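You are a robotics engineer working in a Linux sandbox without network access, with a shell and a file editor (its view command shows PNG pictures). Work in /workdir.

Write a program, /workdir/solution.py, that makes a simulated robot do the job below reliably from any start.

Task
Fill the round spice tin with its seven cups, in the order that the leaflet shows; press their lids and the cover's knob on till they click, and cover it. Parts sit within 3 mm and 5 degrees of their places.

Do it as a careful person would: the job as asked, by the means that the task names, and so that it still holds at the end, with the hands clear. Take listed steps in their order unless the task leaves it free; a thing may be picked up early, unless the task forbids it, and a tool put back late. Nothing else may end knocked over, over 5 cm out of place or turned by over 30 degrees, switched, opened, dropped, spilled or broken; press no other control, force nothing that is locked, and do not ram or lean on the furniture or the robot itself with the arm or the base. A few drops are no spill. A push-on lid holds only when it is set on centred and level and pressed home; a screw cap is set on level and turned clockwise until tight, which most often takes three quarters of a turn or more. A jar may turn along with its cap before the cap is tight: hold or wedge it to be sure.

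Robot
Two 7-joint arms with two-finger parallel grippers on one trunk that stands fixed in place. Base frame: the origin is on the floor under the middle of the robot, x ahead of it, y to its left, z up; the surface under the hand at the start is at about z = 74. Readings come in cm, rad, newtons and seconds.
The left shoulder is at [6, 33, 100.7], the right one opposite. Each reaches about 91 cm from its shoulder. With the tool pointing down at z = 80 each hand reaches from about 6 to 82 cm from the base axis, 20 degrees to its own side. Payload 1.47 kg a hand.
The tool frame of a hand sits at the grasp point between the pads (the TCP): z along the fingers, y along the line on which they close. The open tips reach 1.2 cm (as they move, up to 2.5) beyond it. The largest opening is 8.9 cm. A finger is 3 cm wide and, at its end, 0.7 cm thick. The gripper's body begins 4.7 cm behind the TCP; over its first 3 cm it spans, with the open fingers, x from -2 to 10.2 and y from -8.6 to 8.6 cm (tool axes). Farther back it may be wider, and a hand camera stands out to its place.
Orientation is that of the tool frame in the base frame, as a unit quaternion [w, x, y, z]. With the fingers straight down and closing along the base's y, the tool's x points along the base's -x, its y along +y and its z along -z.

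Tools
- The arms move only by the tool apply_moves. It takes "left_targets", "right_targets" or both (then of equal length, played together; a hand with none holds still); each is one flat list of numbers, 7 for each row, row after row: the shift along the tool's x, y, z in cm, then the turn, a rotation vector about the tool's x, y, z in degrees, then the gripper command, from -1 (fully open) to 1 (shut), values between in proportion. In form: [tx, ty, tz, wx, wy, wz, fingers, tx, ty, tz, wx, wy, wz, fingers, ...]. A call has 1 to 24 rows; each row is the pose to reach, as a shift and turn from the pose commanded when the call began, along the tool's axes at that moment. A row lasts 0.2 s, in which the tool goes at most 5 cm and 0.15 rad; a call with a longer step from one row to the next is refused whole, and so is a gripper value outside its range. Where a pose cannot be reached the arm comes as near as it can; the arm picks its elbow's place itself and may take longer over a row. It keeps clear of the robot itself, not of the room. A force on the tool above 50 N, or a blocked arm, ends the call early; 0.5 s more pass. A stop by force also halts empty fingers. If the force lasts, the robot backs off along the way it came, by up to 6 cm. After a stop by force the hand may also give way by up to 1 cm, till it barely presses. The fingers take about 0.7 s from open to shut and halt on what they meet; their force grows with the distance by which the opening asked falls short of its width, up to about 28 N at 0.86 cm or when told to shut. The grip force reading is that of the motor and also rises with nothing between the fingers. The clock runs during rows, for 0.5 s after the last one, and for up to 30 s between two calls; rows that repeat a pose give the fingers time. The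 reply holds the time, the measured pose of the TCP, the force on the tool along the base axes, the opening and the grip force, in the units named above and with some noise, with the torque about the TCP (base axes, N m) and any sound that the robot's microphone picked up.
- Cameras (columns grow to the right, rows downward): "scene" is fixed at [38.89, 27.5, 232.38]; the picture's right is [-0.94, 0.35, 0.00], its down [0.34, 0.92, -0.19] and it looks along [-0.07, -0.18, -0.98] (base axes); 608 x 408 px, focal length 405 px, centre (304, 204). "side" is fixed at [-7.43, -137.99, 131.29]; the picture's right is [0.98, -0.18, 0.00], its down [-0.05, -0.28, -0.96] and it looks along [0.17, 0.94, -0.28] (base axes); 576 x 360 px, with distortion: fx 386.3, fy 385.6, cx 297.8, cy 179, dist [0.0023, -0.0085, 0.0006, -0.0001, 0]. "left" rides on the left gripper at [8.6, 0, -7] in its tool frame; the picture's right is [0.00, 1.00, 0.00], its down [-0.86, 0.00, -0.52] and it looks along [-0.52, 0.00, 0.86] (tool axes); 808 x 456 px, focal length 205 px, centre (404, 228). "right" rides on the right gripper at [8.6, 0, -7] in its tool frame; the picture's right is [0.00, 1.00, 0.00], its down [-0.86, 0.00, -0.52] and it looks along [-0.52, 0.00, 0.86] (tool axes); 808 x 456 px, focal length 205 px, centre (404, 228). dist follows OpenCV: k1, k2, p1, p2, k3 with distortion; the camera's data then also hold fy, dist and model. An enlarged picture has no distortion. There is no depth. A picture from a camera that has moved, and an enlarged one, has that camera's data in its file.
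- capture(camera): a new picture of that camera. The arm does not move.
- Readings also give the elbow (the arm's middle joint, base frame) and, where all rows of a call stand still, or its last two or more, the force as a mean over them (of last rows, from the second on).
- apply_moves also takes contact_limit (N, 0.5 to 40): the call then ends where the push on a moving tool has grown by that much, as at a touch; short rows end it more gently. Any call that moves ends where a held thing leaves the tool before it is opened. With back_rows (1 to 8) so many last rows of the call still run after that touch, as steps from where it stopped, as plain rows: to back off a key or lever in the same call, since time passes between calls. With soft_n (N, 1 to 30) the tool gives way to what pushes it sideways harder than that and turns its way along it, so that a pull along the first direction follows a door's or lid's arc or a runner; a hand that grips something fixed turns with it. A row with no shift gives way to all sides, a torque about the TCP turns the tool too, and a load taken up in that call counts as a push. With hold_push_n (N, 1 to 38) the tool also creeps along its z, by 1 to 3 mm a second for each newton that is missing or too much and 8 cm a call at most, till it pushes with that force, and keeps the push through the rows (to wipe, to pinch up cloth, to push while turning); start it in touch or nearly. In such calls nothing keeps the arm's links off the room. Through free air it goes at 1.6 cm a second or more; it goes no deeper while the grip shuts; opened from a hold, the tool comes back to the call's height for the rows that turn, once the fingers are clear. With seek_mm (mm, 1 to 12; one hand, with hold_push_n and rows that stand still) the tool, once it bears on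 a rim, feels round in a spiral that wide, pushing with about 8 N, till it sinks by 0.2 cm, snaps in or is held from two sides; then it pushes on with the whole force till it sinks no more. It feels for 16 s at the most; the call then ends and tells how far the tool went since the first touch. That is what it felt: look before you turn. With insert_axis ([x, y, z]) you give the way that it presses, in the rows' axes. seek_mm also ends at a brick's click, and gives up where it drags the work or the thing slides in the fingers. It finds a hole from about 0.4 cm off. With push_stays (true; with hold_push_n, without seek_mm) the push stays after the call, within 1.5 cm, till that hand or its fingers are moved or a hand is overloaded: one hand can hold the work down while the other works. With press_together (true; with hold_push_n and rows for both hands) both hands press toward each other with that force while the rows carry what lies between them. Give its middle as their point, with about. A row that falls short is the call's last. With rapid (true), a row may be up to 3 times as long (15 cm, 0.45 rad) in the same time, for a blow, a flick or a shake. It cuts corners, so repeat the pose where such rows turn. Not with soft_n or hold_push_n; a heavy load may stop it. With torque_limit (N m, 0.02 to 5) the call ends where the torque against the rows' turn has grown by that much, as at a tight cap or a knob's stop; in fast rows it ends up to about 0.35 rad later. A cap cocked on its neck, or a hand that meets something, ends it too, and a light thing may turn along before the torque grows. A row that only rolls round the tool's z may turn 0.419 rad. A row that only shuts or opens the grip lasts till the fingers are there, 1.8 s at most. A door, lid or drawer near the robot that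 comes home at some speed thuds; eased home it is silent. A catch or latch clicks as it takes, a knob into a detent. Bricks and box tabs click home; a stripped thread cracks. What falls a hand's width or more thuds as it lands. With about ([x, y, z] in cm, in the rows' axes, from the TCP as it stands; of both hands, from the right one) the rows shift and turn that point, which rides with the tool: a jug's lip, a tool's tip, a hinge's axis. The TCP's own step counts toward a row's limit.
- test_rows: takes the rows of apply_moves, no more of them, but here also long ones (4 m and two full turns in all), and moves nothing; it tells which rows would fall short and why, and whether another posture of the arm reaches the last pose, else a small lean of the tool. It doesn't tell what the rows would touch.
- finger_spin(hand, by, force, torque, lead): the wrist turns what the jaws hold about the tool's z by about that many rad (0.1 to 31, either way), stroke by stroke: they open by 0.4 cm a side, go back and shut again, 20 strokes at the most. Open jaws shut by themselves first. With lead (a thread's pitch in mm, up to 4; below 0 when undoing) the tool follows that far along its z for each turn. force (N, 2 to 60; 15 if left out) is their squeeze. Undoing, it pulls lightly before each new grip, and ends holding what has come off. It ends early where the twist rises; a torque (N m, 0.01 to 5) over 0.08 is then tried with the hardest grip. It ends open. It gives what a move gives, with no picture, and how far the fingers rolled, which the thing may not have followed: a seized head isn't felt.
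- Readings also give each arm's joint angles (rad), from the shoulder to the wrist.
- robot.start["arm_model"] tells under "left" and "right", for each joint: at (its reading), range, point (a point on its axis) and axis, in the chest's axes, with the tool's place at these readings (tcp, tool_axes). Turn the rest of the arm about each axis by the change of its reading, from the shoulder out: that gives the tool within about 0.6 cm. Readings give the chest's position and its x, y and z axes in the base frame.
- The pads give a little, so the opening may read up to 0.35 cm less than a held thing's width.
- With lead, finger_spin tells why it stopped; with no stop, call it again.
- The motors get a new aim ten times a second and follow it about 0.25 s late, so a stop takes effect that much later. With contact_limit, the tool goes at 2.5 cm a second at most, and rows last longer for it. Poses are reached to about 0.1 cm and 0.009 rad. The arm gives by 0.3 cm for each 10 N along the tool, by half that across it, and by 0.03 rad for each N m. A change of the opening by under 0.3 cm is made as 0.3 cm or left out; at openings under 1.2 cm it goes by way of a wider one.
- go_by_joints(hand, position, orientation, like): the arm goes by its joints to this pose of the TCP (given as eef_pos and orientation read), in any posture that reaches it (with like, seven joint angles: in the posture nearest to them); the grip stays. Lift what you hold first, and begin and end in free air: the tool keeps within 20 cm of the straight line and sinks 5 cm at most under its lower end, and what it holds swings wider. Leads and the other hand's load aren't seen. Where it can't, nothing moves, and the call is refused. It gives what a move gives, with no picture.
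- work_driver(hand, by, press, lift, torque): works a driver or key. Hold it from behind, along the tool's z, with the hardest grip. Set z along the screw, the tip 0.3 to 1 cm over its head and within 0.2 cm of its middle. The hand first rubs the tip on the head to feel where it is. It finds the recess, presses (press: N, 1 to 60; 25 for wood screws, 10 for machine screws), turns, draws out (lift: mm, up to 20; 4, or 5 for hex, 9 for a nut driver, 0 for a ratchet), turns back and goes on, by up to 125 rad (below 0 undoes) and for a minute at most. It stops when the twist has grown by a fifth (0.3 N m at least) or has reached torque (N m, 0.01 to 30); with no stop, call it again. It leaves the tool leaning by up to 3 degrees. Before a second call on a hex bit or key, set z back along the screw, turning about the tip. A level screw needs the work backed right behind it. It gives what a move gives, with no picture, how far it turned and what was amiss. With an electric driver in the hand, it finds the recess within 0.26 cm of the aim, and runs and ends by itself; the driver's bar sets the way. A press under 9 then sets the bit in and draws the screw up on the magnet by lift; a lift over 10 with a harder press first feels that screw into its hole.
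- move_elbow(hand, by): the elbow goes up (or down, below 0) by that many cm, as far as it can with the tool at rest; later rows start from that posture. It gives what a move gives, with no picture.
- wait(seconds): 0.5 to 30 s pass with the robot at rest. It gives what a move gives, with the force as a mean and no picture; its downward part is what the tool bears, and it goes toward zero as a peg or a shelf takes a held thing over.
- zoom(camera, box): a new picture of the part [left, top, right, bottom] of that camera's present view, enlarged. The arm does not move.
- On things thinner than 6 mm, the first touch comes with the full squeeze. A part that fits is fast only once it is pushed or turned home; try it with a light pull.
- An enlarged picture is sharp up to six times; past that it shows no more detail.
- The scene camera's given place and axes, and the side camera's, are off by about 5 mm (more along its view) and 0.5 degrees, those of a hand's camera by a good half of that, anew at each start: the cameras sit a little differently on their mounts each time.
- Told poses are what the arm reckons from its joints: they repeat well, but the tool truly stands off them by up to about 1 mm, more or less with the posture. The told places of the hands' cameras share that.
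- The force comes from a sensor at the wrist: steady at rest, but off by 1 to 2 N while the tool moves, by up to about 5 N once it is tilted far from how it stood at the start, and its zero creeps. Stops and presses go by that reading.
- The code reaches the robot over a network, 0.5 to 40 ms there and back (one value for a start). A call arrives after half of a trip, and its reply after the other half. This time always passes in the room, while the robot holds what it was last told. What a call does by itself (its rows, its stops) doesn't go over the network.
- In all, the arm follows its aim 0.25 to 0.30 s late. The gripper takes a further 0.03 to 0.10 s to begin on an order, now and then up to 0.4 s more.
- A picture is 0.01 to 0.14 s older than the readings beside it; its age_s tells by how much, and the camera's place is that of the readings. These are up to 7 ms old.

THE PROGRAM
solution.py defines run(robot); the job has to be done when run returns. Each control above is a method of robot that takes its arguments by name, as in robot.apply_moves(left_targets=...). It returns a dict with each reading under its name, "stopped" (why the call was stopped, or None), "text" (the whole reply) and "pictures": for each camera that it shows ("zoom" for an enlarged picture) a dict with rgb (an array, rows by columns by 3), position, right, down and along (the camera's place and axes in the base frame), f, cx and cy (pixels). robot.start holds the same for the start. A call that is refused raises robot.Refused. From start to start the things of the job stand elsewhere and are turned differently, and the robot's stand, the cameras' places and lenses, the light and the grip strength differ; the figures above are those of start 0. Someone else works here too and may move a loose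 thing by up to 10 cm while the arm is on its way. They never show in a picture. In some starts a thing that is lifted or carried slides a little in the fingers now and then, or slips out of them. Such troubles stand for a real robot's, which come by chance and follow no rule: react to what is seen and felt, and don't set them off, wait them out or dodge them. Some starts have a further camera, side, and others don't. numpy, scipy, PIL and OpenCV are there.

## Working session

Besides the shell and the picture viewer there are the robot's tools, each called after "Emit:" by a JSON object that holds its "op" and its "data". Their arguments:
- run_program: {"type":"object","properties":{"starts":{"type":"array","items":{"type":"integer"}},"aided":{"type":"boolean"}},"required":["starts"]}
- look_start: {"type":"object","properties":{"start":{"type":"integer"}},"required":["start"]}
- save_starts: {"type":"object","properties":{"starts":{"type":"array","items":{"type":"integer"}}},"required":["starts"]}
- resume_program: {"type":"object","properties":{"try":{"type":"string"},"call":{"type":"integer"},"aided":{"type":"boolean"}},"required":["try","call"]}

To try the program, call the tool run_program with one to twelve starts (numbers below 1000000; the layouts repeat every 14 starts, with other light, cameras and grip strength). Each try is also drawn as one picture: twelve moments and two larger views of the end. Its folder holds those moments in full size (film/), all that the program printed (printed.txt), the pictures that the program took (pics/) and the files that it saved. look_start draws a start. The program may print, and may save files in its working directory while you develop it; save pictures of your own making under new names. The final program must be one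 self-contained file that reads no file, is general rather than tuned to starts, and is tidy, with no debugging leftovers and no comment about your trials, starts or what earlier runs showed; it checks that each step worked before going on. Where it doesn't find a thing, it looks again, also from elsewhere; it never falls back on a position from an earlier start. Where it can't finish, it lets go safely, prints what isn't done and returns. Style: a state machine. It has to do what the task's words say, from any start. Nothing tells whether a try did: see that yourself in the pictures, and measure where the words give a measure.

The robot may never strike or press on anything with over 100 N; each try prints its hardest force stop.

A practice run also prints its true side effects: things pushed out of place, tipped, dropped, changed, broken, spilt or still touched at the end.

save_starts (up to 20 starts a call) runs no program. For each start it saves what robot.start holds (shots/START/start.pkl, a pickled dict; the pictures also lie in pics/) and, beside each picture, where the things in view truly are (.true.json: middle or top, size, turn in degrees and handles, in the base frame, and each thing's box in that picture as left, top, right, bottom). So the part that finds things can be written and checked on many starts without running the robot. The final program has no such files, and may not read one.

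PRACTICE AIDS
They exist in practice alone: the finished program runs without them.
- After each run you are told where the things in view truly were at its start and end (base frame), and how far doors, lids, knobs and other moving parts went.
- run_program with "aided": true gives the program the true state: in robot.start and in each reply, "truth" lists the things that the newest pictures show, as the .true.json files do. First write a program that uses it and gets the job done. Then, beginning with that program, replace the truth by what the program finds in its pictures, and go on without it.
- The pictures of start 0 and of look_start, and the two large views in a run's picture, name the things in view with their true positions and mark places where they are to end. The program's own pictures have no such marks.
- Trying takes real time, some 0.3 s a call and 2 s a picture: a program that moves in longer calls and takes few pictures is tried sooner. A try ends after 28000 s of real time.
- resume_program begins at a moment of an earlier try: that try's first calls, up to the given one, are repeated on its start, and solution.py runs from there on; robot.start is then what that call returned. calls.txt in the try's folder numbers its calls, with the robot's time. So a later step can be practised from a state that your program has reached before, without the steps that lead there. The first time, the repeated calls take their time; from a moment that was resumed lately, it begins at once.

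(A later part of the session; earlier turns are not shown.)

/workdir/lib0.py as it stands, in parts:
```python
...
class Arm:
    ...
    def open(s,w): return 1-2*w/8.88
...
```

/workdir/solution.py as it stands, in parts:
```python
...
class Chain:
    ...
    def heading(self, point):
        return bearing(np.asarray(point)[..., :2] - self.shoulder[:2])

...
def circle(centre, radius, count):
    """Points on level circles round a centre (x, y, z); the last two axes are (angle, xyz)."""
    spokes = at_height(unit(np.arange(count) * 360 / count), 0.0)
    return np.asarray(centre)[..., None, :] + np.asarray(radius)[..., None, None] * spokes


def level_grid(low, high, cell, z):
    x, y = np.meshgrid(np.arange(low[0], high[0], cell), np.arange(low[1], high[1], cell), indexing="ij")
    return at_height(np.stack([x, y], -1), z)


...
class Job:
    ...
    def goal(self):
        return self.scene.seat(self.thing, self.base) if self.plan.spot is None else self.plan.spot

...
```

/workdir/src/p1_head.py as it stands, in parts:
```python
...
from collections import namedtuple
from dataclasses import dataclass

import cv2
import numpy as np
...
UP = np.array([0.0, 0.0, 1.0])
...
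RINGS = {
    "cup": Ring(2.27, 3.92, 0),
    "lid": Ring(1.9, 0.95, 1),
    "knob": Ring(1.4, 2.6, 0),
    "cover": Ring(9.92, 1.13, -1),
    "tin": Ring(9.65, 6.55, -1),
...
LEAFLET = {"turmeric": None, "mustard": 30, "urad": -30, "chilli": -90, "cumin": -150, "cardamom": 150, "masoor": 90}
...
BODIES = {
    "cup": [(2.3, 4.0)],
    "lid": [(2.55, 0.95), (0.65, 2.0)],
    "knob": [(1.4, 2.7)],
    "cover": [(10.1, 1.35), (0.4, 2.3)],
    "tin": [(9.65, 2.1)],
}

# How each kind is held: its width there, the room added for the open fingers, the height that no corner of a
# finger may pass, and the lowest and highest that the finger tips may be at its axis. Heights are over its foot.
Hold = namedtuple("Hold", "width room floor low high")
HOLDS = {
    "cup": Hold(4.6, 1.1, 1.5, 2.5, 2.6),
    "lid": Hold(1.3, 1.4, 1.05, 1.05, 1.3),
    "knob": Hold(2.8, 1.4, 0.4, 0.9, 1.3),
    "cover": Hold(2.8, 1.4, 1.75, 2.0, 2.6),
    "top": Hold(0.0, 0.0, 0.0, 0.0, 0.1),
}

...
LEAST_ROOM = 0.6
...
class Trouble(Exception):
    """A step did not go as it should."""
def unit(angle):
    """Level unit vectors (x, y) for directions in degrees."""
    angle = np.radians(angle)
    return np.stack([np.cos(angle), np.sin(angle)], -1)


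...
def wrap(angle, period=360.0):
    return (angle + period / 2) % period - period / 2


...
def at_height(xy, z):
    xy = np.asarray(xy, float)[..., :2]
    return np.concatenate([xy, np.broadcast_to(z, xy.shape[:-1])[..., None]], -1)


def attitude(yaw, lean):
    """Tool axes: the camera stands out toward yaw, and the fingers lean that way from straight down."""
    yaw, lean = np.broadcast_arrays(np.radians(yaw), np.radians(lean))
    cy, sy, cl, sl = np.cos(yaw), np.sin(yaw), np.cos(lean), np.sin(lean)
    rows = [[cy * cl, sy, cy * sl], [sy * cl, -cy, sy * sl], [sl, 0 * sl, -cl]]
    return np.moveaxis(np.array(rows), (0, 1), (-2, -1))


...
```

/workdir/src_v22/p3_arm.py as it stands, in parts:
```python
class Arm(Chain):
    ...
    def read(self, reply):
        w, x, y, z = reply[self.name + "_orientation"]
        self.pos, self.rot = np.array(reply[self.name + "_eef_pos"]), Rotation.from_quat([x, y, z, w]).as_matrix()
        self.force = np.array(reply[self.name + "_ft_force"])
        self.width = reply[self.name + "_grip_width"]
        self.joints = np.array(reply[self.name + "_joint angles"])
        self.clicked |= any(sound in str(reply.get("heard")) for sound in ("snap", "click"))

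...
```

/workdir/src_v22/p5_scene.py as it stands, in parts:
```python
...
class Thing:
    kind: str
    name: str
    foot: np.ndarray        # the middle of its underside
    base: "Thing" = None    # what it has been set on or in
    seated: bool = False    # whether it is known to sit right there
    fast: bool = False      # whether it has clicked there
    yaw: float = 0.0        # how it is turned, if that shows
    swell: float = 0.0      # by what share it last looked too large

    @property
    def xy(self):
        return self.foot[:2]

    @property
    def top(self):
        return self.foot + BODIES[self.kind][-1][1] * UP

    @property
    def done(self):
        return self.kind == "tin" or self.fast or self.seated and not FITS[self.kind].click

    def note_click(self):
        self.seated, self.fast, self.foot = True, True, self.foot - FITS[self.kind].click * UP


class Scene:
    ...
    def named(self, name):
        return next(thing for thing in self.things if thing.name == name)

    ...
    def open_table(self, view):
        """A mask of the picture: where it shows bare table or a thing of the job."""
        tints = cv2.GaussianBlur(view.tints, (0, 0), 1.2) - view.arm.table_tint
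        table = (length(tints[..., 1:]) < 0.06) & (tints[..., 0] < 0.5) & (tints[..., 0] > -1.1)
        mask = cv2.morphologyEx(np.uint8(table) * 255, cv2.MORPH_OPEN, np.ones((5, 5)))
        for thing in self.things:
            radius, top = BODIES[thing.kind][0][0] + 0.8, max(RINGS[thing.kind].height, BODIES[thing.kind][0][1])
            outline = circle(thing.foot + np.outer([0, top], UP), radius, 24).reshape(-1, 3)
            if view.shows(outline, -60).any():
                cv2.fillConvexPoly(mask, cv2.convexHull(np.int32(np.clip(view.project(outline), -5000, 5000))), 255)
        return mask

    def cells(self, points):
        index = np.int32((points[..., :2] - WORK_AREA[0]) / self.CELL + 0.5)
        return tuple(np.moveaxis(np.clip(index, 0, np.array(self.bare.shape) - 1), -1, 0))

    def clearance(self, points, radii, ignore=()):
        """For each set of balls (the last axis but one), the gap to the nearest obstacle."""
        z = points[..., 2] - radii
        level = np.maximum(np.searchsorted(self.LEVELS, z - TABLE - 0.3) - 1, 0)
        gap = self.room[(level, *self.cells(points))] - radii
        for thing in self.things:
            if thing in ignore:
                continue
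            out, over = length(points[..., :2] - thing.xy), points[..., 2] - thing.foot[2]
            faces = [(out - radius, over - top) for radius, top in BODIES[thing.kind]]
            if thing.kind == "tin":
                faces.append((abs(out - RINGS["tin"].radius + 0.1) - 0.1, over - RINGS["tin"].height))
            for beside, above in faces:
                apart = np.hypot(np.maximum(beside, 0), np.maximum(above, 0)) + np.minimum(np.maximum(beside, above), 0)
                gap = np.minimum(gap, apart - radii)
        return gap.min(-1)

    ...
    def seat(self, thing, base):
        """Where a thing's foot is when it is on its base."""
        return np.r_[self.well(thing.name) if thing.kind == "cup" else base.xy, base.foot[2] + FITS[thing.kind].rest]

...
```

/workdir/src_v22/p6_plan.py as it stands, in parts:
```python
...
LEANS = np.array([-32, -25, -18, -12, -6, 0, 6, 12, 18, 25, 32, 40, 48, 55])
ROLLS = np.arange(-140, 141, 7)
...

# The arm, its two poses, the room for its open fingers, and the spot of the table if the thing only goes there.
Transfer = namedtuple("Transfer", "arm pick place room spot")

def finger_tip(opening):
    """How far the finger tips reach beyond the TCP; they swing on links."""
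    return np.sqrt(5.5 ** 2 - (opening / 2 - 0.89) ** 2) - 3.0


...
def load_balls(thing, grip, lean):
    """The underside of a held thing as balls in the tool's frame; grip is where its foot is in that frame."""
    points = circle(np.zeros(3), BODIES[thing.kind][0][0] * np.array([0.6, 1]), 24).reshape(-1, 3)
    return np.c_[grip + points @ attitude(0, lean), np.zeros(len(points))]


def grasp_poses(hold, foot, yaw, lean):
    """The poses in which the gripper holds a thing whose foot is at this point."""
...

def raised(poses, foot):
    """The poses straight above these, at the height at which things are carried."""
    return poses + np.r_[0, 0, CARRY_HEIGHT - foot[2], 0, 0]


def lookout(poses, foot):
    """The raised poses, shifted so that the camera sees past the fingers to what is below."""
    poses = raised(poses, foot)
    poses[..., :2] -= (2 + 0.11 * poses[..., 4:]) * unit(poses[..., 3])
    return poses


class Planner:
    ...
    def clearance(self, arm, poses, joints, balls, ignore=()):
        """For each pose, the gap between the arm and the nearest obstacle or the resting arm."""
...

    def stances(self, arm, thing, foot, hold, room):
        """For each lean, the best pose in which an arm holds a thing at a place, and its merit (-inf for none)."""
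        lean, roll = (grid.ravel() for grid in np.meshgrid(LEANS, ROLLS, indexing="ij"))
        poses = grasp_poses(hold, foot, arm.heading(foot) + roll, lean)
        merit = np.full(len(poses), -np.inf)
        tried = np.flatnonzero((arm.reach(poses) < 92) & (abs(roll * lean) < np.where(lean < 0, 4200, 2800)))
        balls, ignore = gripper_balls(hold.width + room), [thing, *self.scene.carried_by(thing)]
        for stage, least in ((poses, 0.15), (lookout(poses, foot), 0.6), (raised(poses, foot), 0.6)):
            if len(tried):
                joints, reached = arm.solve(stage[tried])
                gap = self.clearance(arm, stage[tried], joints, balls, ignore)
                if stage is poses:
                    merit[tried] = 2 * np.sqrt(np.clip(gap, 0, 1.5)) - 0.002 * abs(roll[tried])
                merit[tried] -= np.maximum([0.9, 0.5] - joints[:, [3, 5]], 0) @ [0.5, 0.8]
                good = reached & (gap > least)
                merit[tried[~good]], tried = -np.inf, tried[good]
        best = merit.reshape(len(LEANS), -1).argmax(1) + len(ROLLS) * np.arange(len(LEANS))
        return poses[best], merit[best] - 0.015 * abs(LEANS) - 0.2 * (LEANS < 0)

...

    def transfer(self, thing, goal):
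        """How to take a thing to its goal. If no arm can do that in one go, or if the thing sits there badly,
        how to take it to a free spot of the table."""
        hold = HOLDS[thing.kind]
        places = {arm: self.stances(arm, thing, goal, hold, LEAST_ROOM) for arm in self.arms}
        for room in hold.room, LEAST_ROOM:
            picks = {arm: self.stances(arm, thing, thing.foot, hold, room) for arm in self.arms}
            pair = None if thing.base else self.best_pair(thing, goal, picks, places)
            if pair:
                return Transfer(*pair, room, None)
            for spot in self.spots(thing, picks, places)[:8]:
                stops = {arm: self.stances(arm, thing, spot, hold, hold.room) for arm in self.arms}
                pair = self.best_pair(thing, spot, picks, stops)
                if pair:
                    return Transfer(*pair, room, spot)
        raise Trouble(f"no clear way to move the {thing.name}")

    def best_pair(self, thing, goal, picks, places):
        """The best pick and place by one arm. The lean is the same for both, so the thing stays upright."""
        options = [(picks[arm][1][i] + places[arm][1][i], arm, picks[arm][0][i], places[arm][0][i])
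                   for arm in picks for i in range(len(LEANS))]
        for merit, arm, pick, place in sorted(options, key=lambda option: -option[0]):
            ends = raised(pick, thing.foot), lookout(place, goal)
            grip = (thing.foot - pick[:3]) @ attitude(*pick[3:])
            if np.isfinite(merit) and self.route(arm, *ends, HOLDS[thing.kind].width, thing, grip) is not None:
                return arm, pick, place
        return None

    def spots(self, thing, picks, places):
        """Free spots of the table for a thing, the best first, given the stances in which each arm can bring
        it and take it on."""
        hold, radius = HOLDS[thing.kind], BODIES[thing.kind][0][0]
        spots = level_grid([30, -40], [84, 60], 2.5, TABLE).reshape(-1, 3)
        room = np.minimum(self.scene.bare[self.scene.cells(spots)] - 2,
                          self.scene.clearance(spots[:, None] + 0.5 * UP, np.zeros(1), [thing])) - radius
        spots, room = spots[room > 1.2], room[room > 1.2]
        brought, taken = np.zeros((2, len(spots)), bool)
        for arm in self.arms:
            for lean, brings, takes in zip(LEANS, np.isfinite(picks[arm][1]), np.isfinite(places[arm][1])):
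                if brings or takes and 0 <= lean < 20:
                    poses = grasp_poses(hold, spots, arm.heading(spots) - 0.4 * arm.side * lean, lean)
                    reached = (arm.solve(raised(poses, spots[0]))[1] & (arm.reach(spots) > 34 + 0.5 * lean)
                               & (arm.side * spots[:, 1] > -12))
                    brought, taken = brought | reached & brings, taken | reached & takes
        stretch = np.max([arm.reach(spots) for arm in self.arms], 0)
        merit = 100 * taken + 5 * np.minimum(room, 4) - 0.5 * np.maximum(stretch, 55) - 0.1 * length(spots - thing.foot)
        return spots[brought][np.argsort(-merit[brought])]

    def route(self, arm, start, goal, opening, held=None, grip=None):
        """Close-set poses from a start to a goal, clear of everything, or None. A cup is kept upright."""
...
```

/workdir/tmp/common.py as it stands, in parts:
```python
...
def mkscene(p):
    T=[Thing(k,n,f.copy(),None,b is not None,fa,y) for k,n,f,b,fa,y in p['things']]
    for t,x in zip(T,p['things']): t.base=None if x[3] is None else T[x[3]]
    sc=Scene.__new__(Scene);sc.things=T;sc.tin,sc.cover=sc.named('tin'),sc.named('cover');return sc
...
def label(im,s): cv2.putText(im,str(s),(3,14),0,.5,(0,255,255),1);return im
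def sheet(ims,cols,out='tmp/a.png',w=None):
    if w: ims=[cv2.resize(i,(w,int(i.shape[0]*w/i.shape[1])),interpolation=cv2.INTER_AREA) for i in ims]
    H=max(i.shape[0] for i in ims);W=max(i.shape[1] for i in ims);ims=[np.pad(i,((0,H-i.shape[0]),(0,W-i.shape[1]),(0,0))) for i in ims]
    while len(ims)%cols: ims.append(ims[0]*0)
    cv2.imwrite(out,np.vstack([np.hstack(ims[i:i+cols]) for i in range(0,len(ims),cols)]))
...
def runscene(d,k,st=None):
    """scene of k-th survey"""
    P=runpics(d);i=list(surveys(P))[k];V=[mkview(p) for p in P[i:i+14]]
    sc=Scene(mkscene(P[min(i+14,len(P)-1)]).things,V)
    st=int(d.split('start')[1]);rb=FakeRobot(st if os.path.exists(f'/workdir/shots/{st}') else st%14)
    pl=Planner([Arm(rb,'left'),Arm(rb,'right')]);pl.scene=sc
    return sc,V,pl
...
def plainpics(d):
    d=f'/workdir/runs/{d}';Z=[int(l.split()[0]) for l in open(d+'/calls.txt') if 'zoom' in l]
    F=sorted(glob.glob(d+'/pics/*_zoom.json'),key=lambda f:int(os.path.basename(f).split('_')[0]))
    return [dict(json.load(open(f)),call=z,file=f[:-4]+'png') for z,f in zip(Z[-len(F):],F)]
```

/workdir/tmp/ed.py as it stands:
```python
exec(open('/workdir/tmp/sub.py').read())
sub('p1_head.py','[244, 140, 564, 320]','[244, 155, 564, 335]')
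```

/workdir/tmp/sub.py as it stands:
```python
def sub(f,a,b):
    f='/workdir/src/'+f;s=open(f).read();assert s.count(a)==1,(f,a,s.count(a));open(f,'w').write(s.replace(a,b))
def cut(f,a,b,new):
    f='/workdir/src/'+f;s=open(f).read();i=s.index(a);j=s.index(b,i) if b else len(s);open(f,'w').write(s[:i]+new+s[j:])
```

View /workdir/tmp/a.png

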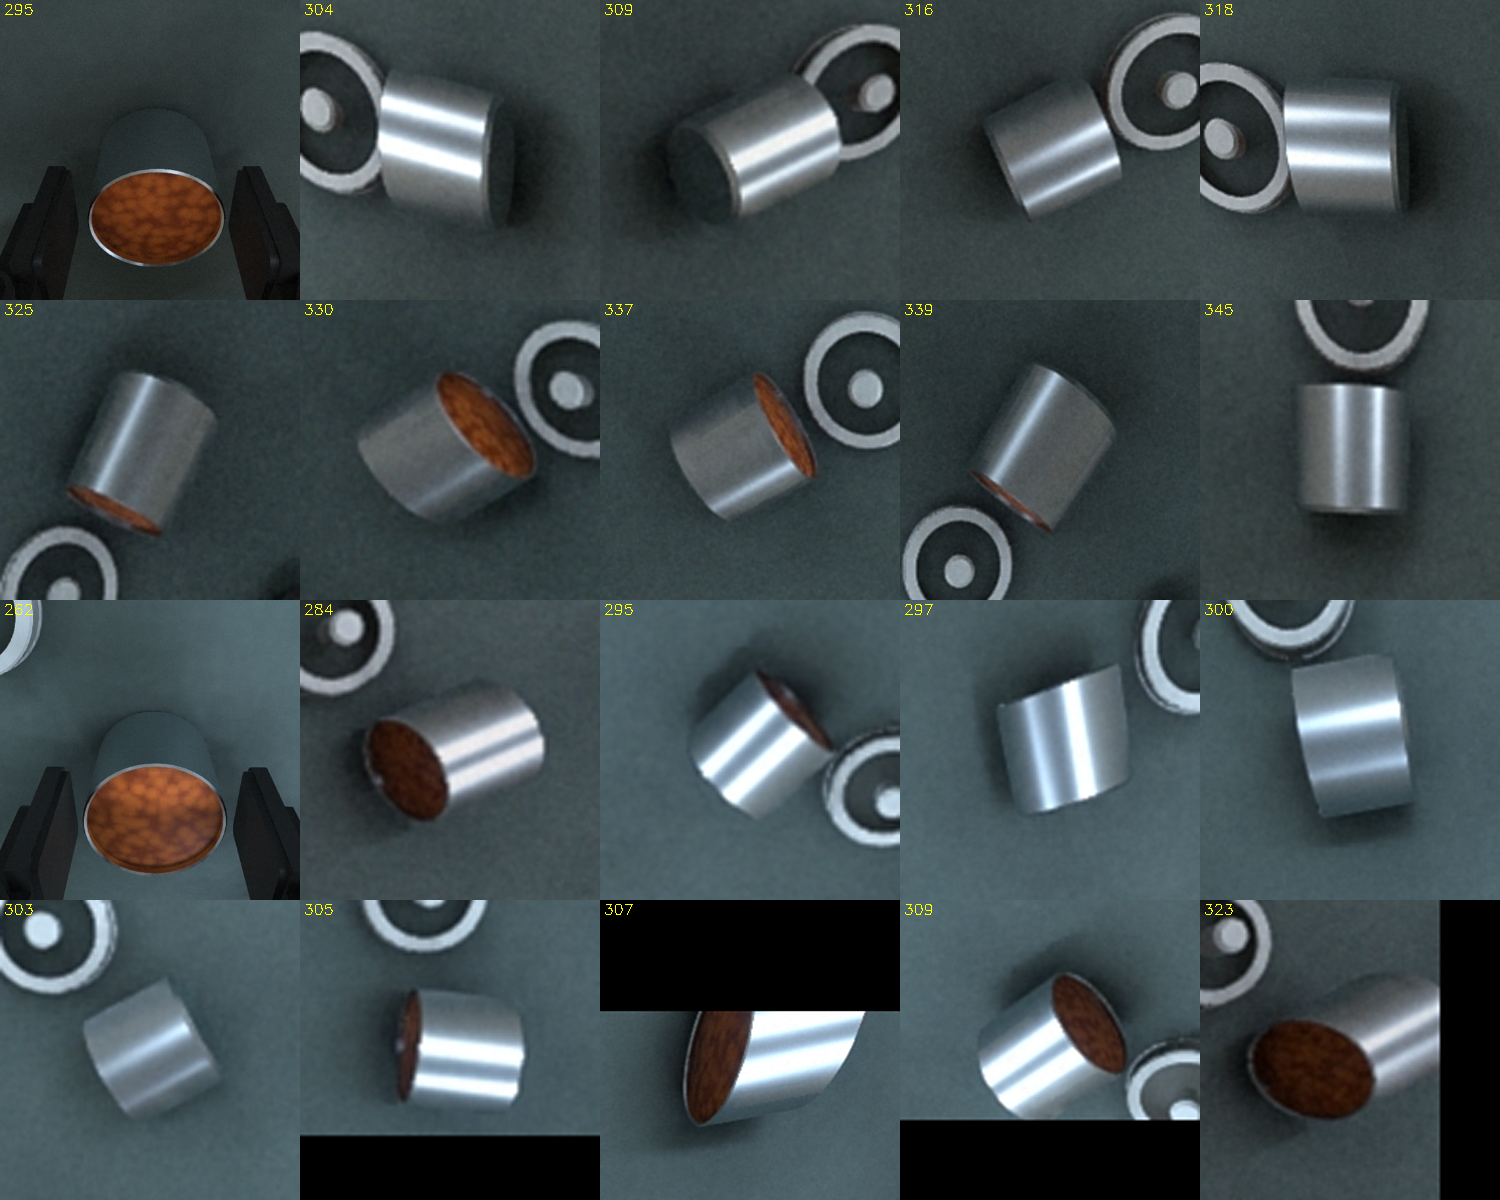

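```bash
cd /workdir && python3 - <<'E'
import re
exec(open('/workdir/tmp/common.py').read())
for f in sorted(glob.glob('runs/0*/log.txt')):
    B=open(f).read().split('\n== ');n=0
    for b in B:
        n+=b.startswith('grasp')
        if 'left the tool' in b: print(f,n,b.split('\n')[0],[l[:150] for l in b.split('\n') if 'left the tool' in l][:1])
ims=[]
for s in range(300,312):
    P=plainpics(f'023_start{s}')
    for a,b in zip(P,P[1:]):
        if a['f']!=b['f'] and b['position'][2]>118 and abs(b['position'][0]-43.4)<1:
            ims.append(label(cv2.resize(cv2.imread(a['file']),None,fx=.5,fy=.5),(s,a['call'])))
sheet(ims,4)
E
cat tmp/drop.py
```

```text
runs/012_start0/log.txt 2 grasp mustard [48.02 -7.63 74.  ] ['81 141.7 apply l [48.0, -7.59, 87.64] f [-0.1, -0.3, 0.0] tq [0.05, -0.01, 0.0] w 0.0 q  stopped in row 6 (left hand): the held thing left the tool; t']
runs/012_start5/log.txt 4 carry chilli [ 82.74 -17.65  74.  ] ['177 305.5 go_by r [71.71, -12.99, 91.64] f [-0.1, 0.0, 0.1] tq [0.01, 0.0, -0.02] w 0.0 q [-2.3 -0.7  2.4  1.5  0.7  0.9 -0.5] stopped (right hand): t']
runs/013_start3/log.txt 5 grasp cumin [ 37.02 -26.88  74.  ] ['187 296.9 apply r [36.97, -26.81, 88.33] f [-0.1, 0.3, 0.0] tq [-0.06, -0.02, -0.01] w 1.12 q  stopped in row 5 (right hand): the held thing left the ']
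runs/013_start9/log.txt 5 carry cumin [34.94 -5.81 74.  ] ['220 334.5 go_by r [40.6, -0.85, 89.56] f [0.8, 0.3, -0.8] tq [-0.01, 0.08, 0.0] w 0.0 q [-1.1 -0.4  1.7  2.1  0.5  1.  -0.2] stopped (right hand): the']
runs/015_start0/log.txt 7 grasp cumin [48.23  0.23 74.  ] ['239 361.5 apply r [48.24, 0.29, 86.96] f [-0.4, 0.4, -0.5] tq [-0.03, -0.06, 0.01] w 0.0 q  stopped in row 5 (right hand): the held thing left the too']
runs/016_start106/log.txt 6 grasp cardamom [ 67.41 -21.17  74.  ] ['190 294.5 apply r [67.35, -21.15, 86.51] f [0.1, 0.0, -0.5] tq [0.0, 0.01, 0.0] w 1.68 q  stopped in row 5 (right hand): the held thing left the tool;']
runs/016_start106/log.txt 18 grasp cover [66.05 43.43 74.  ] ['740 1126.4 apply l [66.04, 43.46, 87.89] f [-0.5, 0.7, 0.3] tq [-0.11, -0.07, 0.01] w 0.0 q  stopped in row 5 (left hand): the held thing left the too']
runs/019_start3/log.txt 18 grasp lid [ 68.85 -20.79  74.  ] ['838 1210.6 apply r [68.8, -20.78, 87.04] f [0.0, 0.4, 0.0] tq [-0.07, 0.01, -0.02] w 0.0 q  stopped in row 5 (right hand): the held thing left the too']
runs/019_start9/log.txt 6 carry cardamom [ 70.58 -22.17  74.  ] ['245 368.1 go_by r [62.76, 7.38, 88.39] f [-3.5, 3.6, -3.3] tq [-0.37, -0.43, -0.03] w 0.0 q [-2.2 -1.   2.5  1.   0.5  1.3  0.7] stopped (right hand):']
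runs/019_start9/log.txt 11 carry lid [65.18 -9.03 74.  ] ['481 716.0 go_by l [64.37, 0.04, 87.74] f [0.0, 1.0, 0.8] tq [-0.09, 0.01, 0.0] w 0.0 q [-2.1 -0.8  2.4  1.3  0.6  1.1 -0.3] stopped (left hand): the h']
runs/020_start210/log.txt 8 grasp masoor [ 61.73 -30.03  74.  ] ['308 475.5 apply r [61.49, -29.97, 86.49] f [-0.1, -0.3, 0.2] tq [0.04, -0.02, 0.03] w 0.0 q  stopped in row 5 (right hand): the held thing left the to']
runs/021_start2/log.txt 0 1 3.6 go_by l [37.99, 22.04, 108.0] f [0.0, -0.1, 0.1] tq [0.01, -0.01, 0.0] w 8.87 q [-0.7 -0.7  0.7  2.1  0.4  1.6 -0.1]    ['86 131.0 apply r [51.45, -28.55, 88.3] f [0.1, 0.3, 0.0] tq [-0.07, 0.02, -0.01] w 2.12 q  stopped in row 5 (right hand): the held thing left the tool']
runs/022_start200/log.txt 4 grasp chilli [ 67.51 -12.56  74.  ] ['137 204.4 apply r [67.51, -12.55, 86.97] f [-0.1, 0.3, -0.5] tq [-0.02, 0.0, -0.01] w 0.0 q  stopped in row 5 (right hand): the held thing left the to']


def drop(job,share):
    """let the held thing go on the way to its goal"""
    arm=job.arm;d=at_height(job.goal()[:2]-job.held_foot()[:2],0);L=length(d);n=int(L*share/4.8)+1
    step=d*share/n;f=1-2*(arm.width+2.5)/FULLY_OPEN
    rows=np.array([[*(step*(i+1))@arm.aim_rot,0,0,0,1 if i<n-1 else f] for i in range(n+1)])
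    r=job.robot.apply_moves(**{arm.name+'_targets':rows.ravel().tolist()});arm.read(r);arm.aim=arm.pos;arm.opening=arm.width
    return job.goal()[:2]-d[:2]*(1-share)
```

View /workdir/tmp/a.png

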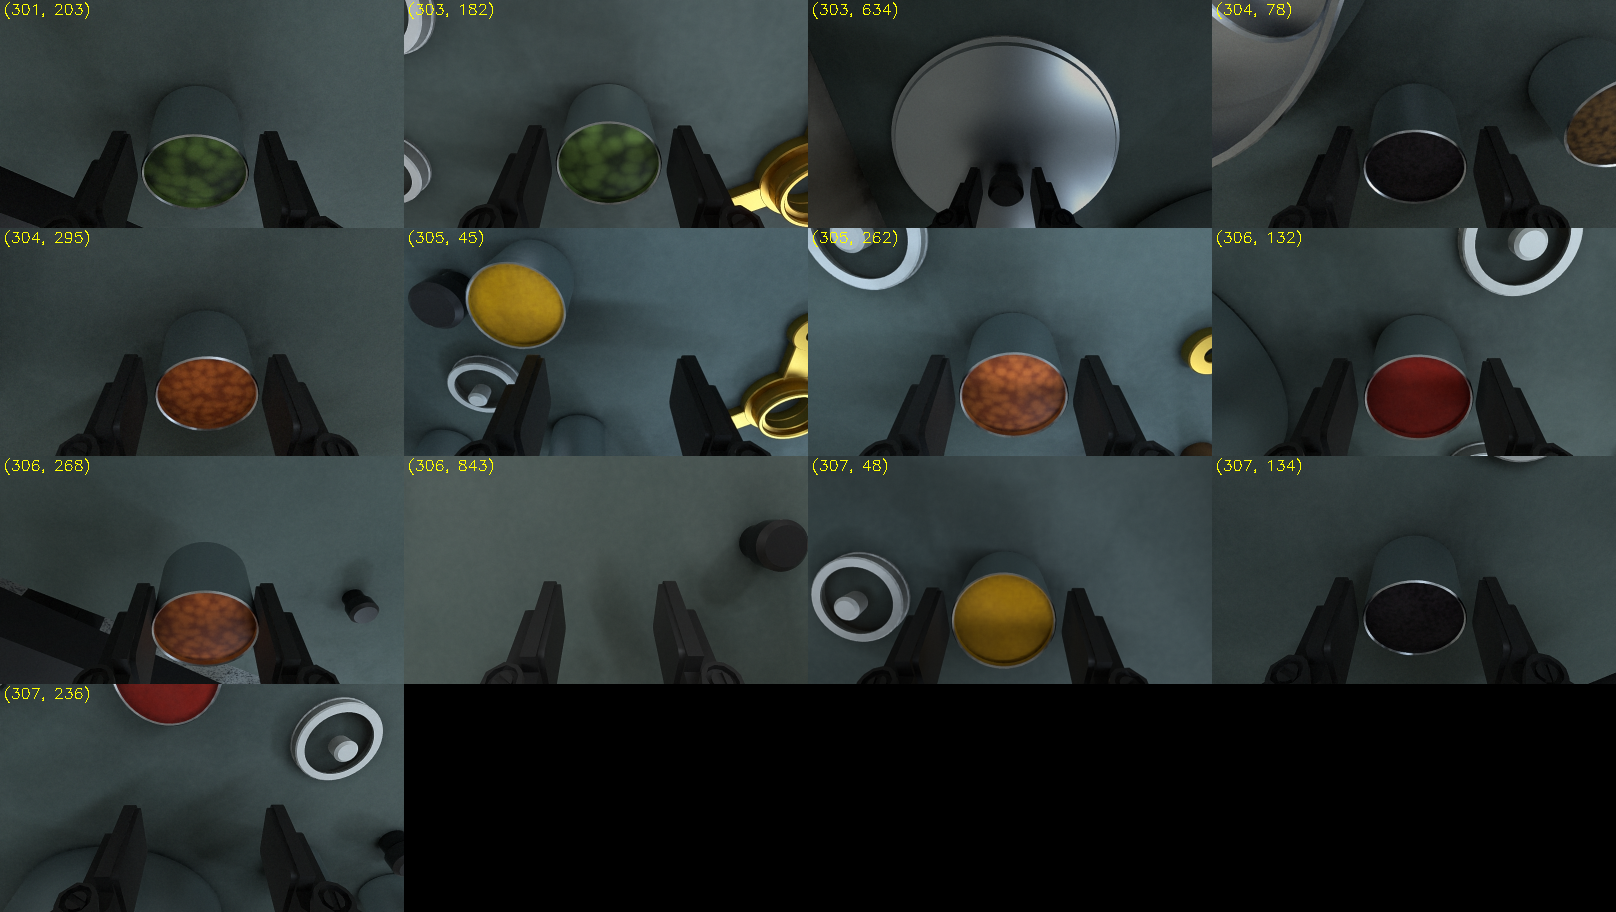

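```bash
cd /workdir && rm -rf src_v22 && cp -r src src_v23 && cp solution.py tmp/solution_v23.py && python3 - <<'E'
exec(open('/workdir/tmp/sub.py').read())
sub('p1_head.py','''    "top": Hold(0.0, 0.0, 0.0, 0.0, 0.1),
''','''    "tipped cup": Hold(4.6, 2.0, 0.4, 1.5, 1.7),
    "tipped knob": Hold(2.8, 2.0, 0.3, 0.7, 0.9),
    "top": Hold(0.0, 0.0, 0.0, 0.0, 0.1),
''')
sub('p1_head.py','from dataclasses import dataclass\n','from dataclasses import dataclass\nfrom itertools import product\n')
sub('p1_head.py','''    "tin": [(9.65, 2.1)],
''','''    "tin": [(9.65, 2.1)],
    "tipped cup": [(3.05, 4.6)],
    "tipped knob": [(2.25, 2.8)],
''')
sub('p5_scene.py','''    yaw: float = 0.0        # how it is turned, if that shows
''','''    tipped: bool = False    # whether it lies on its side, with its top toward yaw
    yaw: float = 0.0        # how it is turned, if that shows
''')
sub('p5_scene.py','''    @property
    def top(self):
        return self.foot + BODIES[self.kind][-1][1] * UP
''','''    @property
    def body(self):
        return BODIES["tipped " * self.tipped + self.kind]

    @property
    def hold(self):
        return HOLDS["tipped " * self.tipped + self.kind]

    @property
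    def top(self):
        return self.foot + self.body[-1][1] * UP
''')
sub('p5_scene.py','BODIES[thing.kind][0][0] + 0.8, max(RINGS[thing.kind].height, BODIES[thing.kind][0][1])','thing.body[0][0] + 0.8, max(RINGS[thing.kind].height, thing.body[0][1])')
sub('p5_scene.py','for radius, top in BODIES[thing.kind]]','for radius, top in thing.body]')
sub('p6_plan.py','''    points = circle(np.zeros(3), BODIES[thing.kind][0][0] * np.array([0.6, 1]), 24).reshape(-1, 3)
''','''    if thing.tipped:
        return [[0, 0, finger_tip(thing.hold.width), thing.body[0][0] + 0.7]]
    points = circle(np.zeros(3), thing.body[0][0] * np.array([0.6, 1]), 24).reshape(-1, 3)
''')
cut('p6_plan.py','    def stances(','        poses = grasp_poses(hold, foot, arm.heading','''    def stances(self, arm, thing, foot, hold, room, yaw=None):
        """For each lean, the best pose in which an arm holds a thing at a place, and its merit (-inf for none)."""
        rolls = ROLLS if yaw is None else [wrap(yaw - arm.heading(foot))]
        lean, roll = (grid.ravel() for grid in np.meshgrid(LEANS, rolls, indexing="ij"))
''')
sub('p6_plan.py','+ len(ROLLS) * np.arange','+ len(rolls) * np.arange')
cut('p6_plan.py','    def transfer(','        spots = level_grid(','''    def transfer(self, thing, goal):
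        """How to take a thing to its goal. If no arm can do that in one go, or if the thing sits there badly
        or has tipped over, how to take it to a free spot of the table."""
        hold = thing.hold
        places = {arm: self.stances(arm, thing, goal, HOLDS[thing.kind], LEAST_ROOM) for arm in self.arms}
        ways = [(thing.yaw + yaw, turn) for yaw, turn in TIPPED_WAYS] if thing.tipped else [(None, 0)]
        for (yaw, turn), room in product(ways, (hold.room, LEAST_ROOM)):
            picks = {arm: self.stances(arm, thing, thing.foot, hold, room, yaw) for arm in self.arms}
            pair = None if thing.base or thing.tipped else self.best_pair(thing, goal, picks, places, turn)
            if pair:
                return Transfer(*pair, room, None)
            for spot in self.spots(thing, picks, places, turn)[:12]:
                stops = {arm: self.stances(arm, thing, spot, hold, hold.room) for arm in self.arms}
                pair = self.best_pair(thing, spot, picks, stops, turn)
                if pair:
                    return Transfer(*pair, room, spot)
        raise Trouble(f"no clear way to move the {thing.name}")

    def best_pair(self, thing, goal, picks, places, turn):
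        """The best pick and place by one arm whose leans differ by this turn."""
        options = [(picks[arm][1][i] + places[arm][1][j] + 0.06 * abs(LEANS[j] - LEANS[i]),
                    arm, picks[arm][0][i], places[arm][0][j]) for arm in picks for i, j in lean_pairs(turn)]
        for merit, arm, pick, place in sorted(options, key=lambda option: -option[0]):
            ends = raised(pick, thing.foot), lookout(place, goal)
            grip = (thing.foot - pick[:3]) @ attitude(*pick[3:])
            if np.isfinite(merit) and self.route(arm, *ends, thing.hold.width, thing, grip) is not None:
                return arm, pick, place
        return None

    def spots(self, thing, picks, places, turn):
        """Free spots of the table for a thing, the best first, given the stances in which each arm can bring
        it and take it on."""
        hold, radius = thing.hold, thing.body[0][0]
''')
sub('p6_plan.py','''            for lean, brings, takes in zip(LEANS, np.isfinite(picks[arm][1]), np.isfinite(places[arm][1])):
''','''            arrivals = [LEANS[j] for i, j in lean_pairs(turn) if np.isfinite(picks[arm][1][i])]
            for lean, brings, takes in zip(LEANS, np.isin(LEANS, arrivals), np.isfinite(places[arm][1])):
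''')
sub('p6_plan.py','''
# The arm, its two poses''','''
# The ways to take a tipped thing, the best first: the hand's yaw against the thing's, and by how much the hand then
# changes its lean. A right angle stands the thing up; with none it only goes where there is more room.
TIPPED_WAYS = ((0, 90), (180, -90), (0, 0), (180, 0), (90, 0), (-90, 0))

# The arm, its two poses''')
sub('p6_plan.py','''def raised(poses, foot):''','''def lean_pairs(turn):
    """The indices of the leans, for pick and place, that differ by about this turn."""
    return np.argwhere(abs(LEANS - LEANS[:, None] - turn) <= 0.2 * abs(turn))


def raised(poses, foot):''')
E
cat > tmp/m1.py <<'E'
exec(open('/workdir/tmp/common.py').read())
import multiprocessing as mp
def one(st):
    rng=np.random.default_rng(st);out=[]
    sc,V,pl=runscene(f'020_start{st}',0)
    for n in [*LEAFLET,'knob']:
        t=sc.named(n);home=t.foot.copy();base=sc.tin if n!='knob' else sc.cover
        if n=='knob':
            for l,c in zip([x for x in sc.things if x.kind=='lid'],sc.things[:7]): l.base=c;l.foot=sc.seat(l,c)
        for rep in range(2):
            R,H=(2.3,2) if n!='knob' else (1.4,1.3)
            for k in range(200):
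                t.tipped=True;t.yaw=rng.uniform(-180,180);t.foot=home+at_height(rng.normal(0,4,2),0)
                pts=t.foot+at_height(np.array([a*unit(t.yaw)+b*unit(t.yaw+90) for a in(-H,0,H) for b in (-R,0,R)]),0)+np.outer([R,.1,R]*3,UP)
                if sc.clearance(pts[None],np.zeros(9),[t])[0]>0 and sc.bare[sc.cells(t.foot)]>1.5: break
            s=f'{st} {n} {t.xy} {t.yaw:.0f}:';t0=time.time()
            for step in range(4):
                try: p=pl.transfer(t,sc.seat(t,base))
                except Trouble: s+=' FAIL';break
                s+=f' [{p.arm.name[0]} {wrap(p.pick[3]-t.yaw):.0f} {p.pick[4]:.0f}>{p.place[4]:.0f} r{p.room} {p.spot[:2]}]'
                t.foot=p.spot;t.yaw+=p.place[3]-p.pick[3]
                if p.pick[4]!=p.place[4]: break
            else: s+=' LOOP'
            out.append(s+f' {time.time()-t0:.0f}s')
        t.tipped=False;t.base=base;t.foot=sc.seat(t,base)
    return out
if __name__=='__main__':
    with mp.Pool() as P: R=sum(P.map(one,range(200,212)),[])
    open('/workdir/tmp/o.txt','w').write('\n'.join(R))
    print(len(R),'direct',sum(r.count('>')==1 and 'FAIL' not in r for r in R));print('\n'.join(r for r in R if 'FAIL' in r or 'LOOP' in r or r.count('>')>2))
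E
nproc; time OMP_NUM_THREADS=1 OPENBLAS_NUM_THREADS=1 python3 tmp/m1.py; head -32 tmp/o.txt
```

```text
2
0 {'scene': ((408, 608, 3), 404.8), 'right': ((456, 808, 3), 204.7), 'left': ((456, 808, 3), 204.7), 'side': ((360, 576, 3), 386.3)} [ 38.89  27.5  232.38] [37.86, 10.07, 109.22] [43.12, -16.8, 106.77]
1 {'scene': ((408, 608, 3), 560.5), 'right': ((456, 808, 3), 204.7), 'left': ((456, 808, 3), 204.7), 'side': ((360, 576, 3), 479.8)} [  66.65 -114.13  210.35] [44.11, 13.85, 101.53] [44.85, -36.18, 100.71]
2 {'scene': ((408, 608, 3), 372.4), 'right': ((456, 808, 3), 204.7), 'left': ((456, 808, 3), 204.7), 'side': ((360, 576, 3), 483.1)} [-39.03 -29.96 233.76] [44.68, 11.86, 102.52] [40.48, -22.48, 105.41]
3 {'scene': ((408, 608, 3), 521.5), 'right': ((456, 808, 3), 204.7), 'left': ((456, 808, 3), 204.7), 'side': ((360, 576, 3), 493.4)} [-72.22 -58.28 207.29] [44.1, 14.17, 101.33] [40.38, -32.03, 109.18]
4 {'scene': ((408, 608, 3), 415.7), 'right': ((456, 808, 3), 204.7), 'left': ((456, 808, 3), 204.7), 'side': ((360, 576, 3), 476.9)} [   5.94 -119.4   172.53] [42.13, 19.12, 106.58] [45.07, -10.09, 103.87]
5 {'scene': ((408, 608, 3), 365.3), 'right': ((456, 808, 3), 204.7), 'left': ((456, 808, 3), 204.7), 'side': ((360, 576, 3), 476.4)} [ 78.85 -39.32 196.12] [39.15, 24.7, 109.53] [44.91, -11.16, 100.69]
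6 {'scene': ((408, 608, 3), 452.9), 'right': ((456, 808, 3), 204.7), 'left': ((456, 808, 3), 204.7), 'side': ((360, 576, 3), 401.5)} [ 10.42 -14.09 231.15] [43.31, 31.27, 102.04] [45.23, -9.9, 100.26]
7 {'scene': ((408, 608, 3), 476.1), 'right': ((456, 808, 3), 204.7), 'left': ((456, 808, 3), 204.7), 'side': ((360, 576, 3), 493.4)} [-29.27 -35.61 228.37] [43.0, 17.12, 102.42] [42.43, -18.38, 108.33]
8 {'scene': ((408, 608, 3), 389.2), 'right': ((456, 808, 3), 204.7), 'left': ((456, 808, 3), 204.7), 'side': ((360, 576, 3), 369.1)} [ 83.89 -51.36 191.23] [37.48, 11.19, 109.02] [42.31, -18.75, 106.6]
9 {'scene': ((408, 608, 3), 461.0), 'right': ((456, 808, 3), 204.7), 'left': ((456, 808, 3), 204.7), 'side': ((360, 576, 3), 382.3)} [ 15.05  41.24 234.48] [42.01, 33.05, 105.42] [37.95, -9.59, 108.18]
10 {'scene': ((408, 608, 3), 365.9), 'right': ((456, 808, 3), 204.7), 'left': ((456, 808, 3), 204.7), 'side': ((360, 576, 3), 381.0)} [ 50.48  41.32 224.29] [41.13, 21.23, 103.52] [45.27, -9.61, 105.04]
11 {'scene': ((408, 608, 3), 431.1), 'right': ((456, 808, 3), 204.7), 'left': ((456, 808, 3), 204.7), 'side': ((360, 576, 3), 493.4)} [ -4.13 -27.46 232.1 ] [42.9, 17.45, 106.2] [42.88, -17.39, 102.93]
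12 {'scene': ((408, 608, 3), 432.1), 'right': ((456, 808, 3), 204.7), 'left': ((456, 808, 3), 204.7), 'side': ((360, 576, 3), 386.9)} [ 46.62  34.38 227.14] [43.92, 14.54, 104.92] [42.36, -18.67, 107.6]
13 {'scene': ((408, 608, 3), 416.4), 'right': ((456, 808, 3), 204.7), 'left': ((456, 808, 3), 204.7), 'side': ((360, 576, 3), 472.6)} [  7.04 -20.31 232.45] [39.21, 24.55, 109.26] [43.49, -15.8, 105.17]
--- 0 16
   ('big steel cover', (71.0, 25.7, 75.2)) [20.2, 20.2, 2.4] 87.0 0 [74.0, 76.3] {}
   ('black cover knob', (76.0, -16.4, 75.4)) [2.8, 2.8, 2.7] -174.0 0 [74.0, 76.7] {}
   ('cardamom cup', (34.7, -10.8, 76.0)) [4.6, 4.6, 4.0] -34.0 0 [74.0, 78.0] {}
   ('chilli powder cup', (79.5, -31.6, 76.0)) [4.6, 4.6, 4.0] 130.0 0 [74.0, 78.0] {}
   ('cumin cup', (48.3, 0.2, 76.0)) [4.6, 4.6, 4.0] 101.0 0 [74.0, 78.0] {}
   ('masoor dal cup', (61.7, -30.0, 76.0)) [4.6, 4.6, 4.0] 100.0 0 [74.0, 78.0] {}
   ('mustard seed cup', (48.1, -7.6, 76.0)) [4.6, 4.6, 4.0] 92.0 0 [74.0, 78.0] {}
   ('turmeric cup', (49.8, 9.3, 76.0)) [4.6, 4.6, 4.0] 69.0 0 [74.0, 78.0] {}
   ('urad dal cup', (47.4, -14.9, 76.0)) [4.6, 4.6, 4.0] -18.0 0 [74.0, 78.0] {}
   ('window cup lid', (41.6, 15.5, 75.0)) [5.2, 5.1, 2.0] 76.0 0 [74.0, 76.0] {}
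   ('window cup lid', (53.8, 30.5, 75.0)) [5.2, 5.1, 2.0] 179.0 0 [74.0, 76.0] {}
   ('window cup lid', (53.9, 17.6, 75.0)) [5.2, 5.1, 2.0] -72.0 0 [74.0, 76.0] {}
   ('window cup lid', (62.6, -11.9, 75.0)) [5.2, 5.1, 2.0] -179.0 0 [74.0, 76.0] {}
   ('window cup lid', (63.1, -22.3, 75.0)) [5.2, 5.1, 2.0] -81.0 0 [74.0, 76.0] {}
   ('window cup lid', (71.2, -23.0, 75.0)) [5.2, 5.1, 2.0] -25.0 0 [74.0, 76.0] {}
   ('window cup lid', (91.5, -23.9, 75.0)) [5.2, 5.1, 2.0] -48.0 0 [74.0, 76.0] {}
--- 1 16multiprocessing.pool.RemoteTraceback: 
"""
Traceback (most recent call last):
  File "/workdir/tmp/m1.py", line 5, in one
    sc,V,pl=runscene(f'020_start{st}',0)
            ~~~~~~~~^^^^^^^^^^^^^^^^^^^^
  File "<string>", line 73, in runscene
  File "/workdir/src/p5_scene.py", line 106, in __init__
    mask = self.open_table(view)
  File "/workdir/src/p5_scene.py", line 132, in open_table
    radius, top = thing.body[0][0] + 0.8, max(RINGS[thing.kind].height, thing.body[0][1])
                  ^^^^^^^^^^
  File "/workdir/src/p5_scene.py", line 76, in body
    return BODIES["tipped " * self.tipped + self.kind]
                  ~~~~~~~~~~^~~~~~~~~~~~~
TypeError: can't multiply sequence by non-int of type 'float'
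"""

The above exception was the direct cause of the following exception:

Traceback (most recent call last):
  File "/workdir/tmp/m1.py", line 28, in <module>
    with mp.Pool() as P: R=sum(P.map(one,range(200,212)),[])
                               ~~~~~^^^^^^^^^^^^^^^^^^^^
TypeError: can't multiply sequence by non-int of type 'float'

real	0m1.482s
user	0m1.652s
sys	0m0.480s
```

```bash
cd /workdir && sed -i 's/None,b is not None,fa,y) for/None,b is not None,fa,yaw=y) for/' tmp/common.py && time OMP_NUM_THREADS=1 OPENBLAS_NUM_THREADS=1 timeout 570 python3 tmp/m1.py && head -32 tmp/o.txt
```

```text
192 direct 132
200 cardamom [50.67 -3.8 ] 37: [r 0 0>0 r2.0 [50.  0.]] [r 0 0>0 r2.0 [50.  0.]] [r 0 0>0 r2.0 [50.  0.]] [r 0 0>0 r2.0 [50.  0.]] LOOP 14s
201 turmeric [ 81.24 -13.27] 33: FAIL 3s
201 mustard [45.97 14.67] 165: [r 0 0>0 r2.0 [45. 10.]] [r 0 0>0 r2.0 [35.  12.5]] [l 0 -32>48 r2.0 [65. -5.]] 6s
201 knob [76.52  6.92] -92: [l -90 -12>-12 r2.0 [50.  0.]] [r 0 0>0 r2.0 [50.  0.]] [r 0 0>0 r2.0 [50.  0.]] [r 0 0>0 r2.0 [50.  0.]] LOOP 14s
201 knob [72.88 12.17] 165: FAIL 37s
203 knob [ 90.41 -20.76] -85: [r 90 40>40 r2.0 [42.5  7.5]] [l 0 0>0 r2.0 [42.5  7.5]] [l 0 0>0 r2.0 [42.5  7.5]] [l 0 0>0 r2.0 [42.5  7.5]] LOOP 13s
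204 knob [ 89.72 -14.55] -96: FAIL 4s
204 knob [ 90.59 -28.73] 29: FAIL 4s
205 chilli [62.79  2.48] -43: FAIL 4s
205 knob [54.36  0.71] 143: [r -0 25>25 r0.6 [50.  0.]] [r 0 0>0 r2.0 [50.  0.]] [r 0 0>0 r2.0 [50.  0.]] [r 0 0>0 r2.0 [50.  0.]] LOOP 12s
206 mustard [50.55 16.61] 141: FAIL 3s
207 masoor [ 59.67 -28.54] -99: [r 0 25>25 r2.0 [45. -5.]] [r 0 0>0 r2.0 [45. -5.]] [r 0 0>0 r2.0 [45. -5.]] [r 0 0>0 r2.0 [45. -5.]] LOOP 10s
207 knob [ 78.04 -12.84] 96: [l -90 55>55 r2.0 [52.5 -7.5]] [r 0 0>0 r2.0 [47.5 -2.5]] [r 0 0>0 r2.0 [47.5 -2.5]] [r 0 0>0 r2.0 [47.5 -2.5]] LOOP 15s
209 turmeric [ 82.06 -22.27] -176: FAIL 3s
209 cumin [51.25  2.58] 49: [r 0 0>0 r2.0 [45.  5.]] [r 0 0>0 r2.0 [45.  5.]] [r 0 0>0 r2.0 [45.  5.]] [r 0 0>0 r2.0 [45.  5.]] LOOP 12s
210 chilli [ 76.5  -36.79] -8: FAIL 4s
210 knob [77.08 -6.57] 15: FAIL 4s
211 masoor [ 91.15 -33.82] 133: FAIL 2s
211 knob [ 85.75 -28.99] -171: FAIL 3s
211 knob [ 91.12 -39.71] 22: FAIL 3s
200 turmeric [50.53 -5.73] 53: [l -0 -18>55 r2.0 [60.  -2.5]] 2s
200 turmeric [56.3  -2.19] -116: [l 0 -32>40 r2.0 [57.5 -2.5]] 2s
200 mustard [40.53 14.99] 10: [r 0 -25>48 r2.0 [57.5 -2.5]] 1s
200 mustard [51.08  9.57] -47: [l 0 32>32 r0.6 [ 35. -10.]] [r 0 -32>48 r2.0 [40. 10.]] 4s
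200 urad [ 57.19 -17.6 ] -164: [l 0 -18>55 r2.0 [60.  -2.5]] 2s
200 urad [ 58.37 -17.31] -139: [r 0 -25>48 r2.0 [57.5 -2.5]] 1s
200 chilli [ 71.36 -10.97] 1: [r 0 0>0 r2.0 [40.  0.]] [r 0 -25>48 r2.0 [40. 10.]] 5s
200 chilli [66.92 -0.37] 22: [r 90 0>0 r2.0 [40.  0.]] [l 0 -25>55 r2.0 [40. 10.]] 6s
200 cumin [83.17 -4.83] -16: [r 0 32>32 r2.0 [40.  5.]] [l 0 -32>55 r2.0 [52.5 -5. ]] 5s
200 cumin [73.64 -2.64] 95: [r 0 18>18 r2.0 [40.  0.]] [r 0 -32>48 r2.0 [40. 10.]] 5s
200 cardamom [49.57 -0.88] -20: [r 0 -32>48 r2.0 [50.  0.]] 2s
200 cardamom [50.67 -3.8 ] 37: [r 0 0>0 r2.0 [50.  0.]] [r 0 0>0 r2.0 [50.  0.]] [r 0 0>0 r2.0 [50.  0.]] [r 0 0>0 r2.0 [50.  0.]] LOOP 14s
200 masoor [63.34 -7.06] 172: [r 0 -25>48 r2.0 [52.5 -2.5]] 2s
200 masoor [64.24 -5.69] -149: [l 0 -32>48 r2.0 [50.  0.]] 1s
200 knob [ 46.36 -11.88] 6: [r 0 -32>55 r2.0 [42.5 -7.5]] 2s
200 knob [46.54 -6.3 ] -6: [r 0 -32>55 r2.0 [45. -5.]] 2s
201 turmeric [ 71.9  -22.68] 177: [r -180 -6>-6 r0.6 [30. 10.]] [l 0 -32>48 r2.0 [65. -5.]] 5s
201 turmeric [ 81.24 -13.27] 33: FAIL 3s
201 mustard [46.28 10.64] -126: [l 0 -18>55 r2.0 [65. -5.]] 1s
201 mustard [45.97 14.67] 165: [r 0 0>0 r2.0 [45. 10.]] [r 0 0>0 r2.0 [35.  12.5]] [l 0 -32>48 r2.0 [65. -5.]] 6s
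201 urad [ 35.37 -11.65] -124: [r 0 -25>48 r2.0 [65. -5.]] 2s
201 urad [32.86 -4.92] -96: [l 0 -18>55 r2.0 [45. 10.]] 1s
201 chilli [ 79.51 -17.54] -160: [r 0 -18>55 r2.0 [ 67.5 -10. ]] 3s
201 chilli [ 78.08 -20.86] -64: [r 0 18>18 r2.0 [37.5 -7.5]] [l 0 -32>48 r2.0 [45. 10.]] 5s
201 cumin [ 54.08 -16.46] 99: [l 0 -25>48 r2.0 [45. 10.]] 2s
201 cumin [ 56.2  -17.57] 89: [l -0 -25>48 r2.0 [45. 10.]] 2s
201 cardamom [61.99 -2.46] -117: [l 0 -32>48 r2.0 [45. 10.]] 2s
201 cardamom [68.85  2.16] -44: [l 0 0>0 r2.0 [37.5 -7.5]] [l 0 -18>55 r2.0 [45. 10.]] 4s
201 masoor [37.87  2.04] -13: [l 0 -32>55 r2.0 [42.5  7.5]] 2s
201 masoor [34.84 -3.04] 44: [r 0 -32>55 r2.0 [42.5  7.5]] 1s
201 knob [76.52  6.92] -92: [l -90 -12>-12 r2.0 [50.  0.]] [r 0 0>0 r2.0 [50.  0.]] [r 0 0>0 r2.0 [50.  0.]] [r 0 0>0 r2.0 [50.  0.]] LOOP 14s
201 knob [72.88 12.17] 165: FAIL 37s
real	5m41.099s
user	10m0.981s
sys	0m0.424s
```

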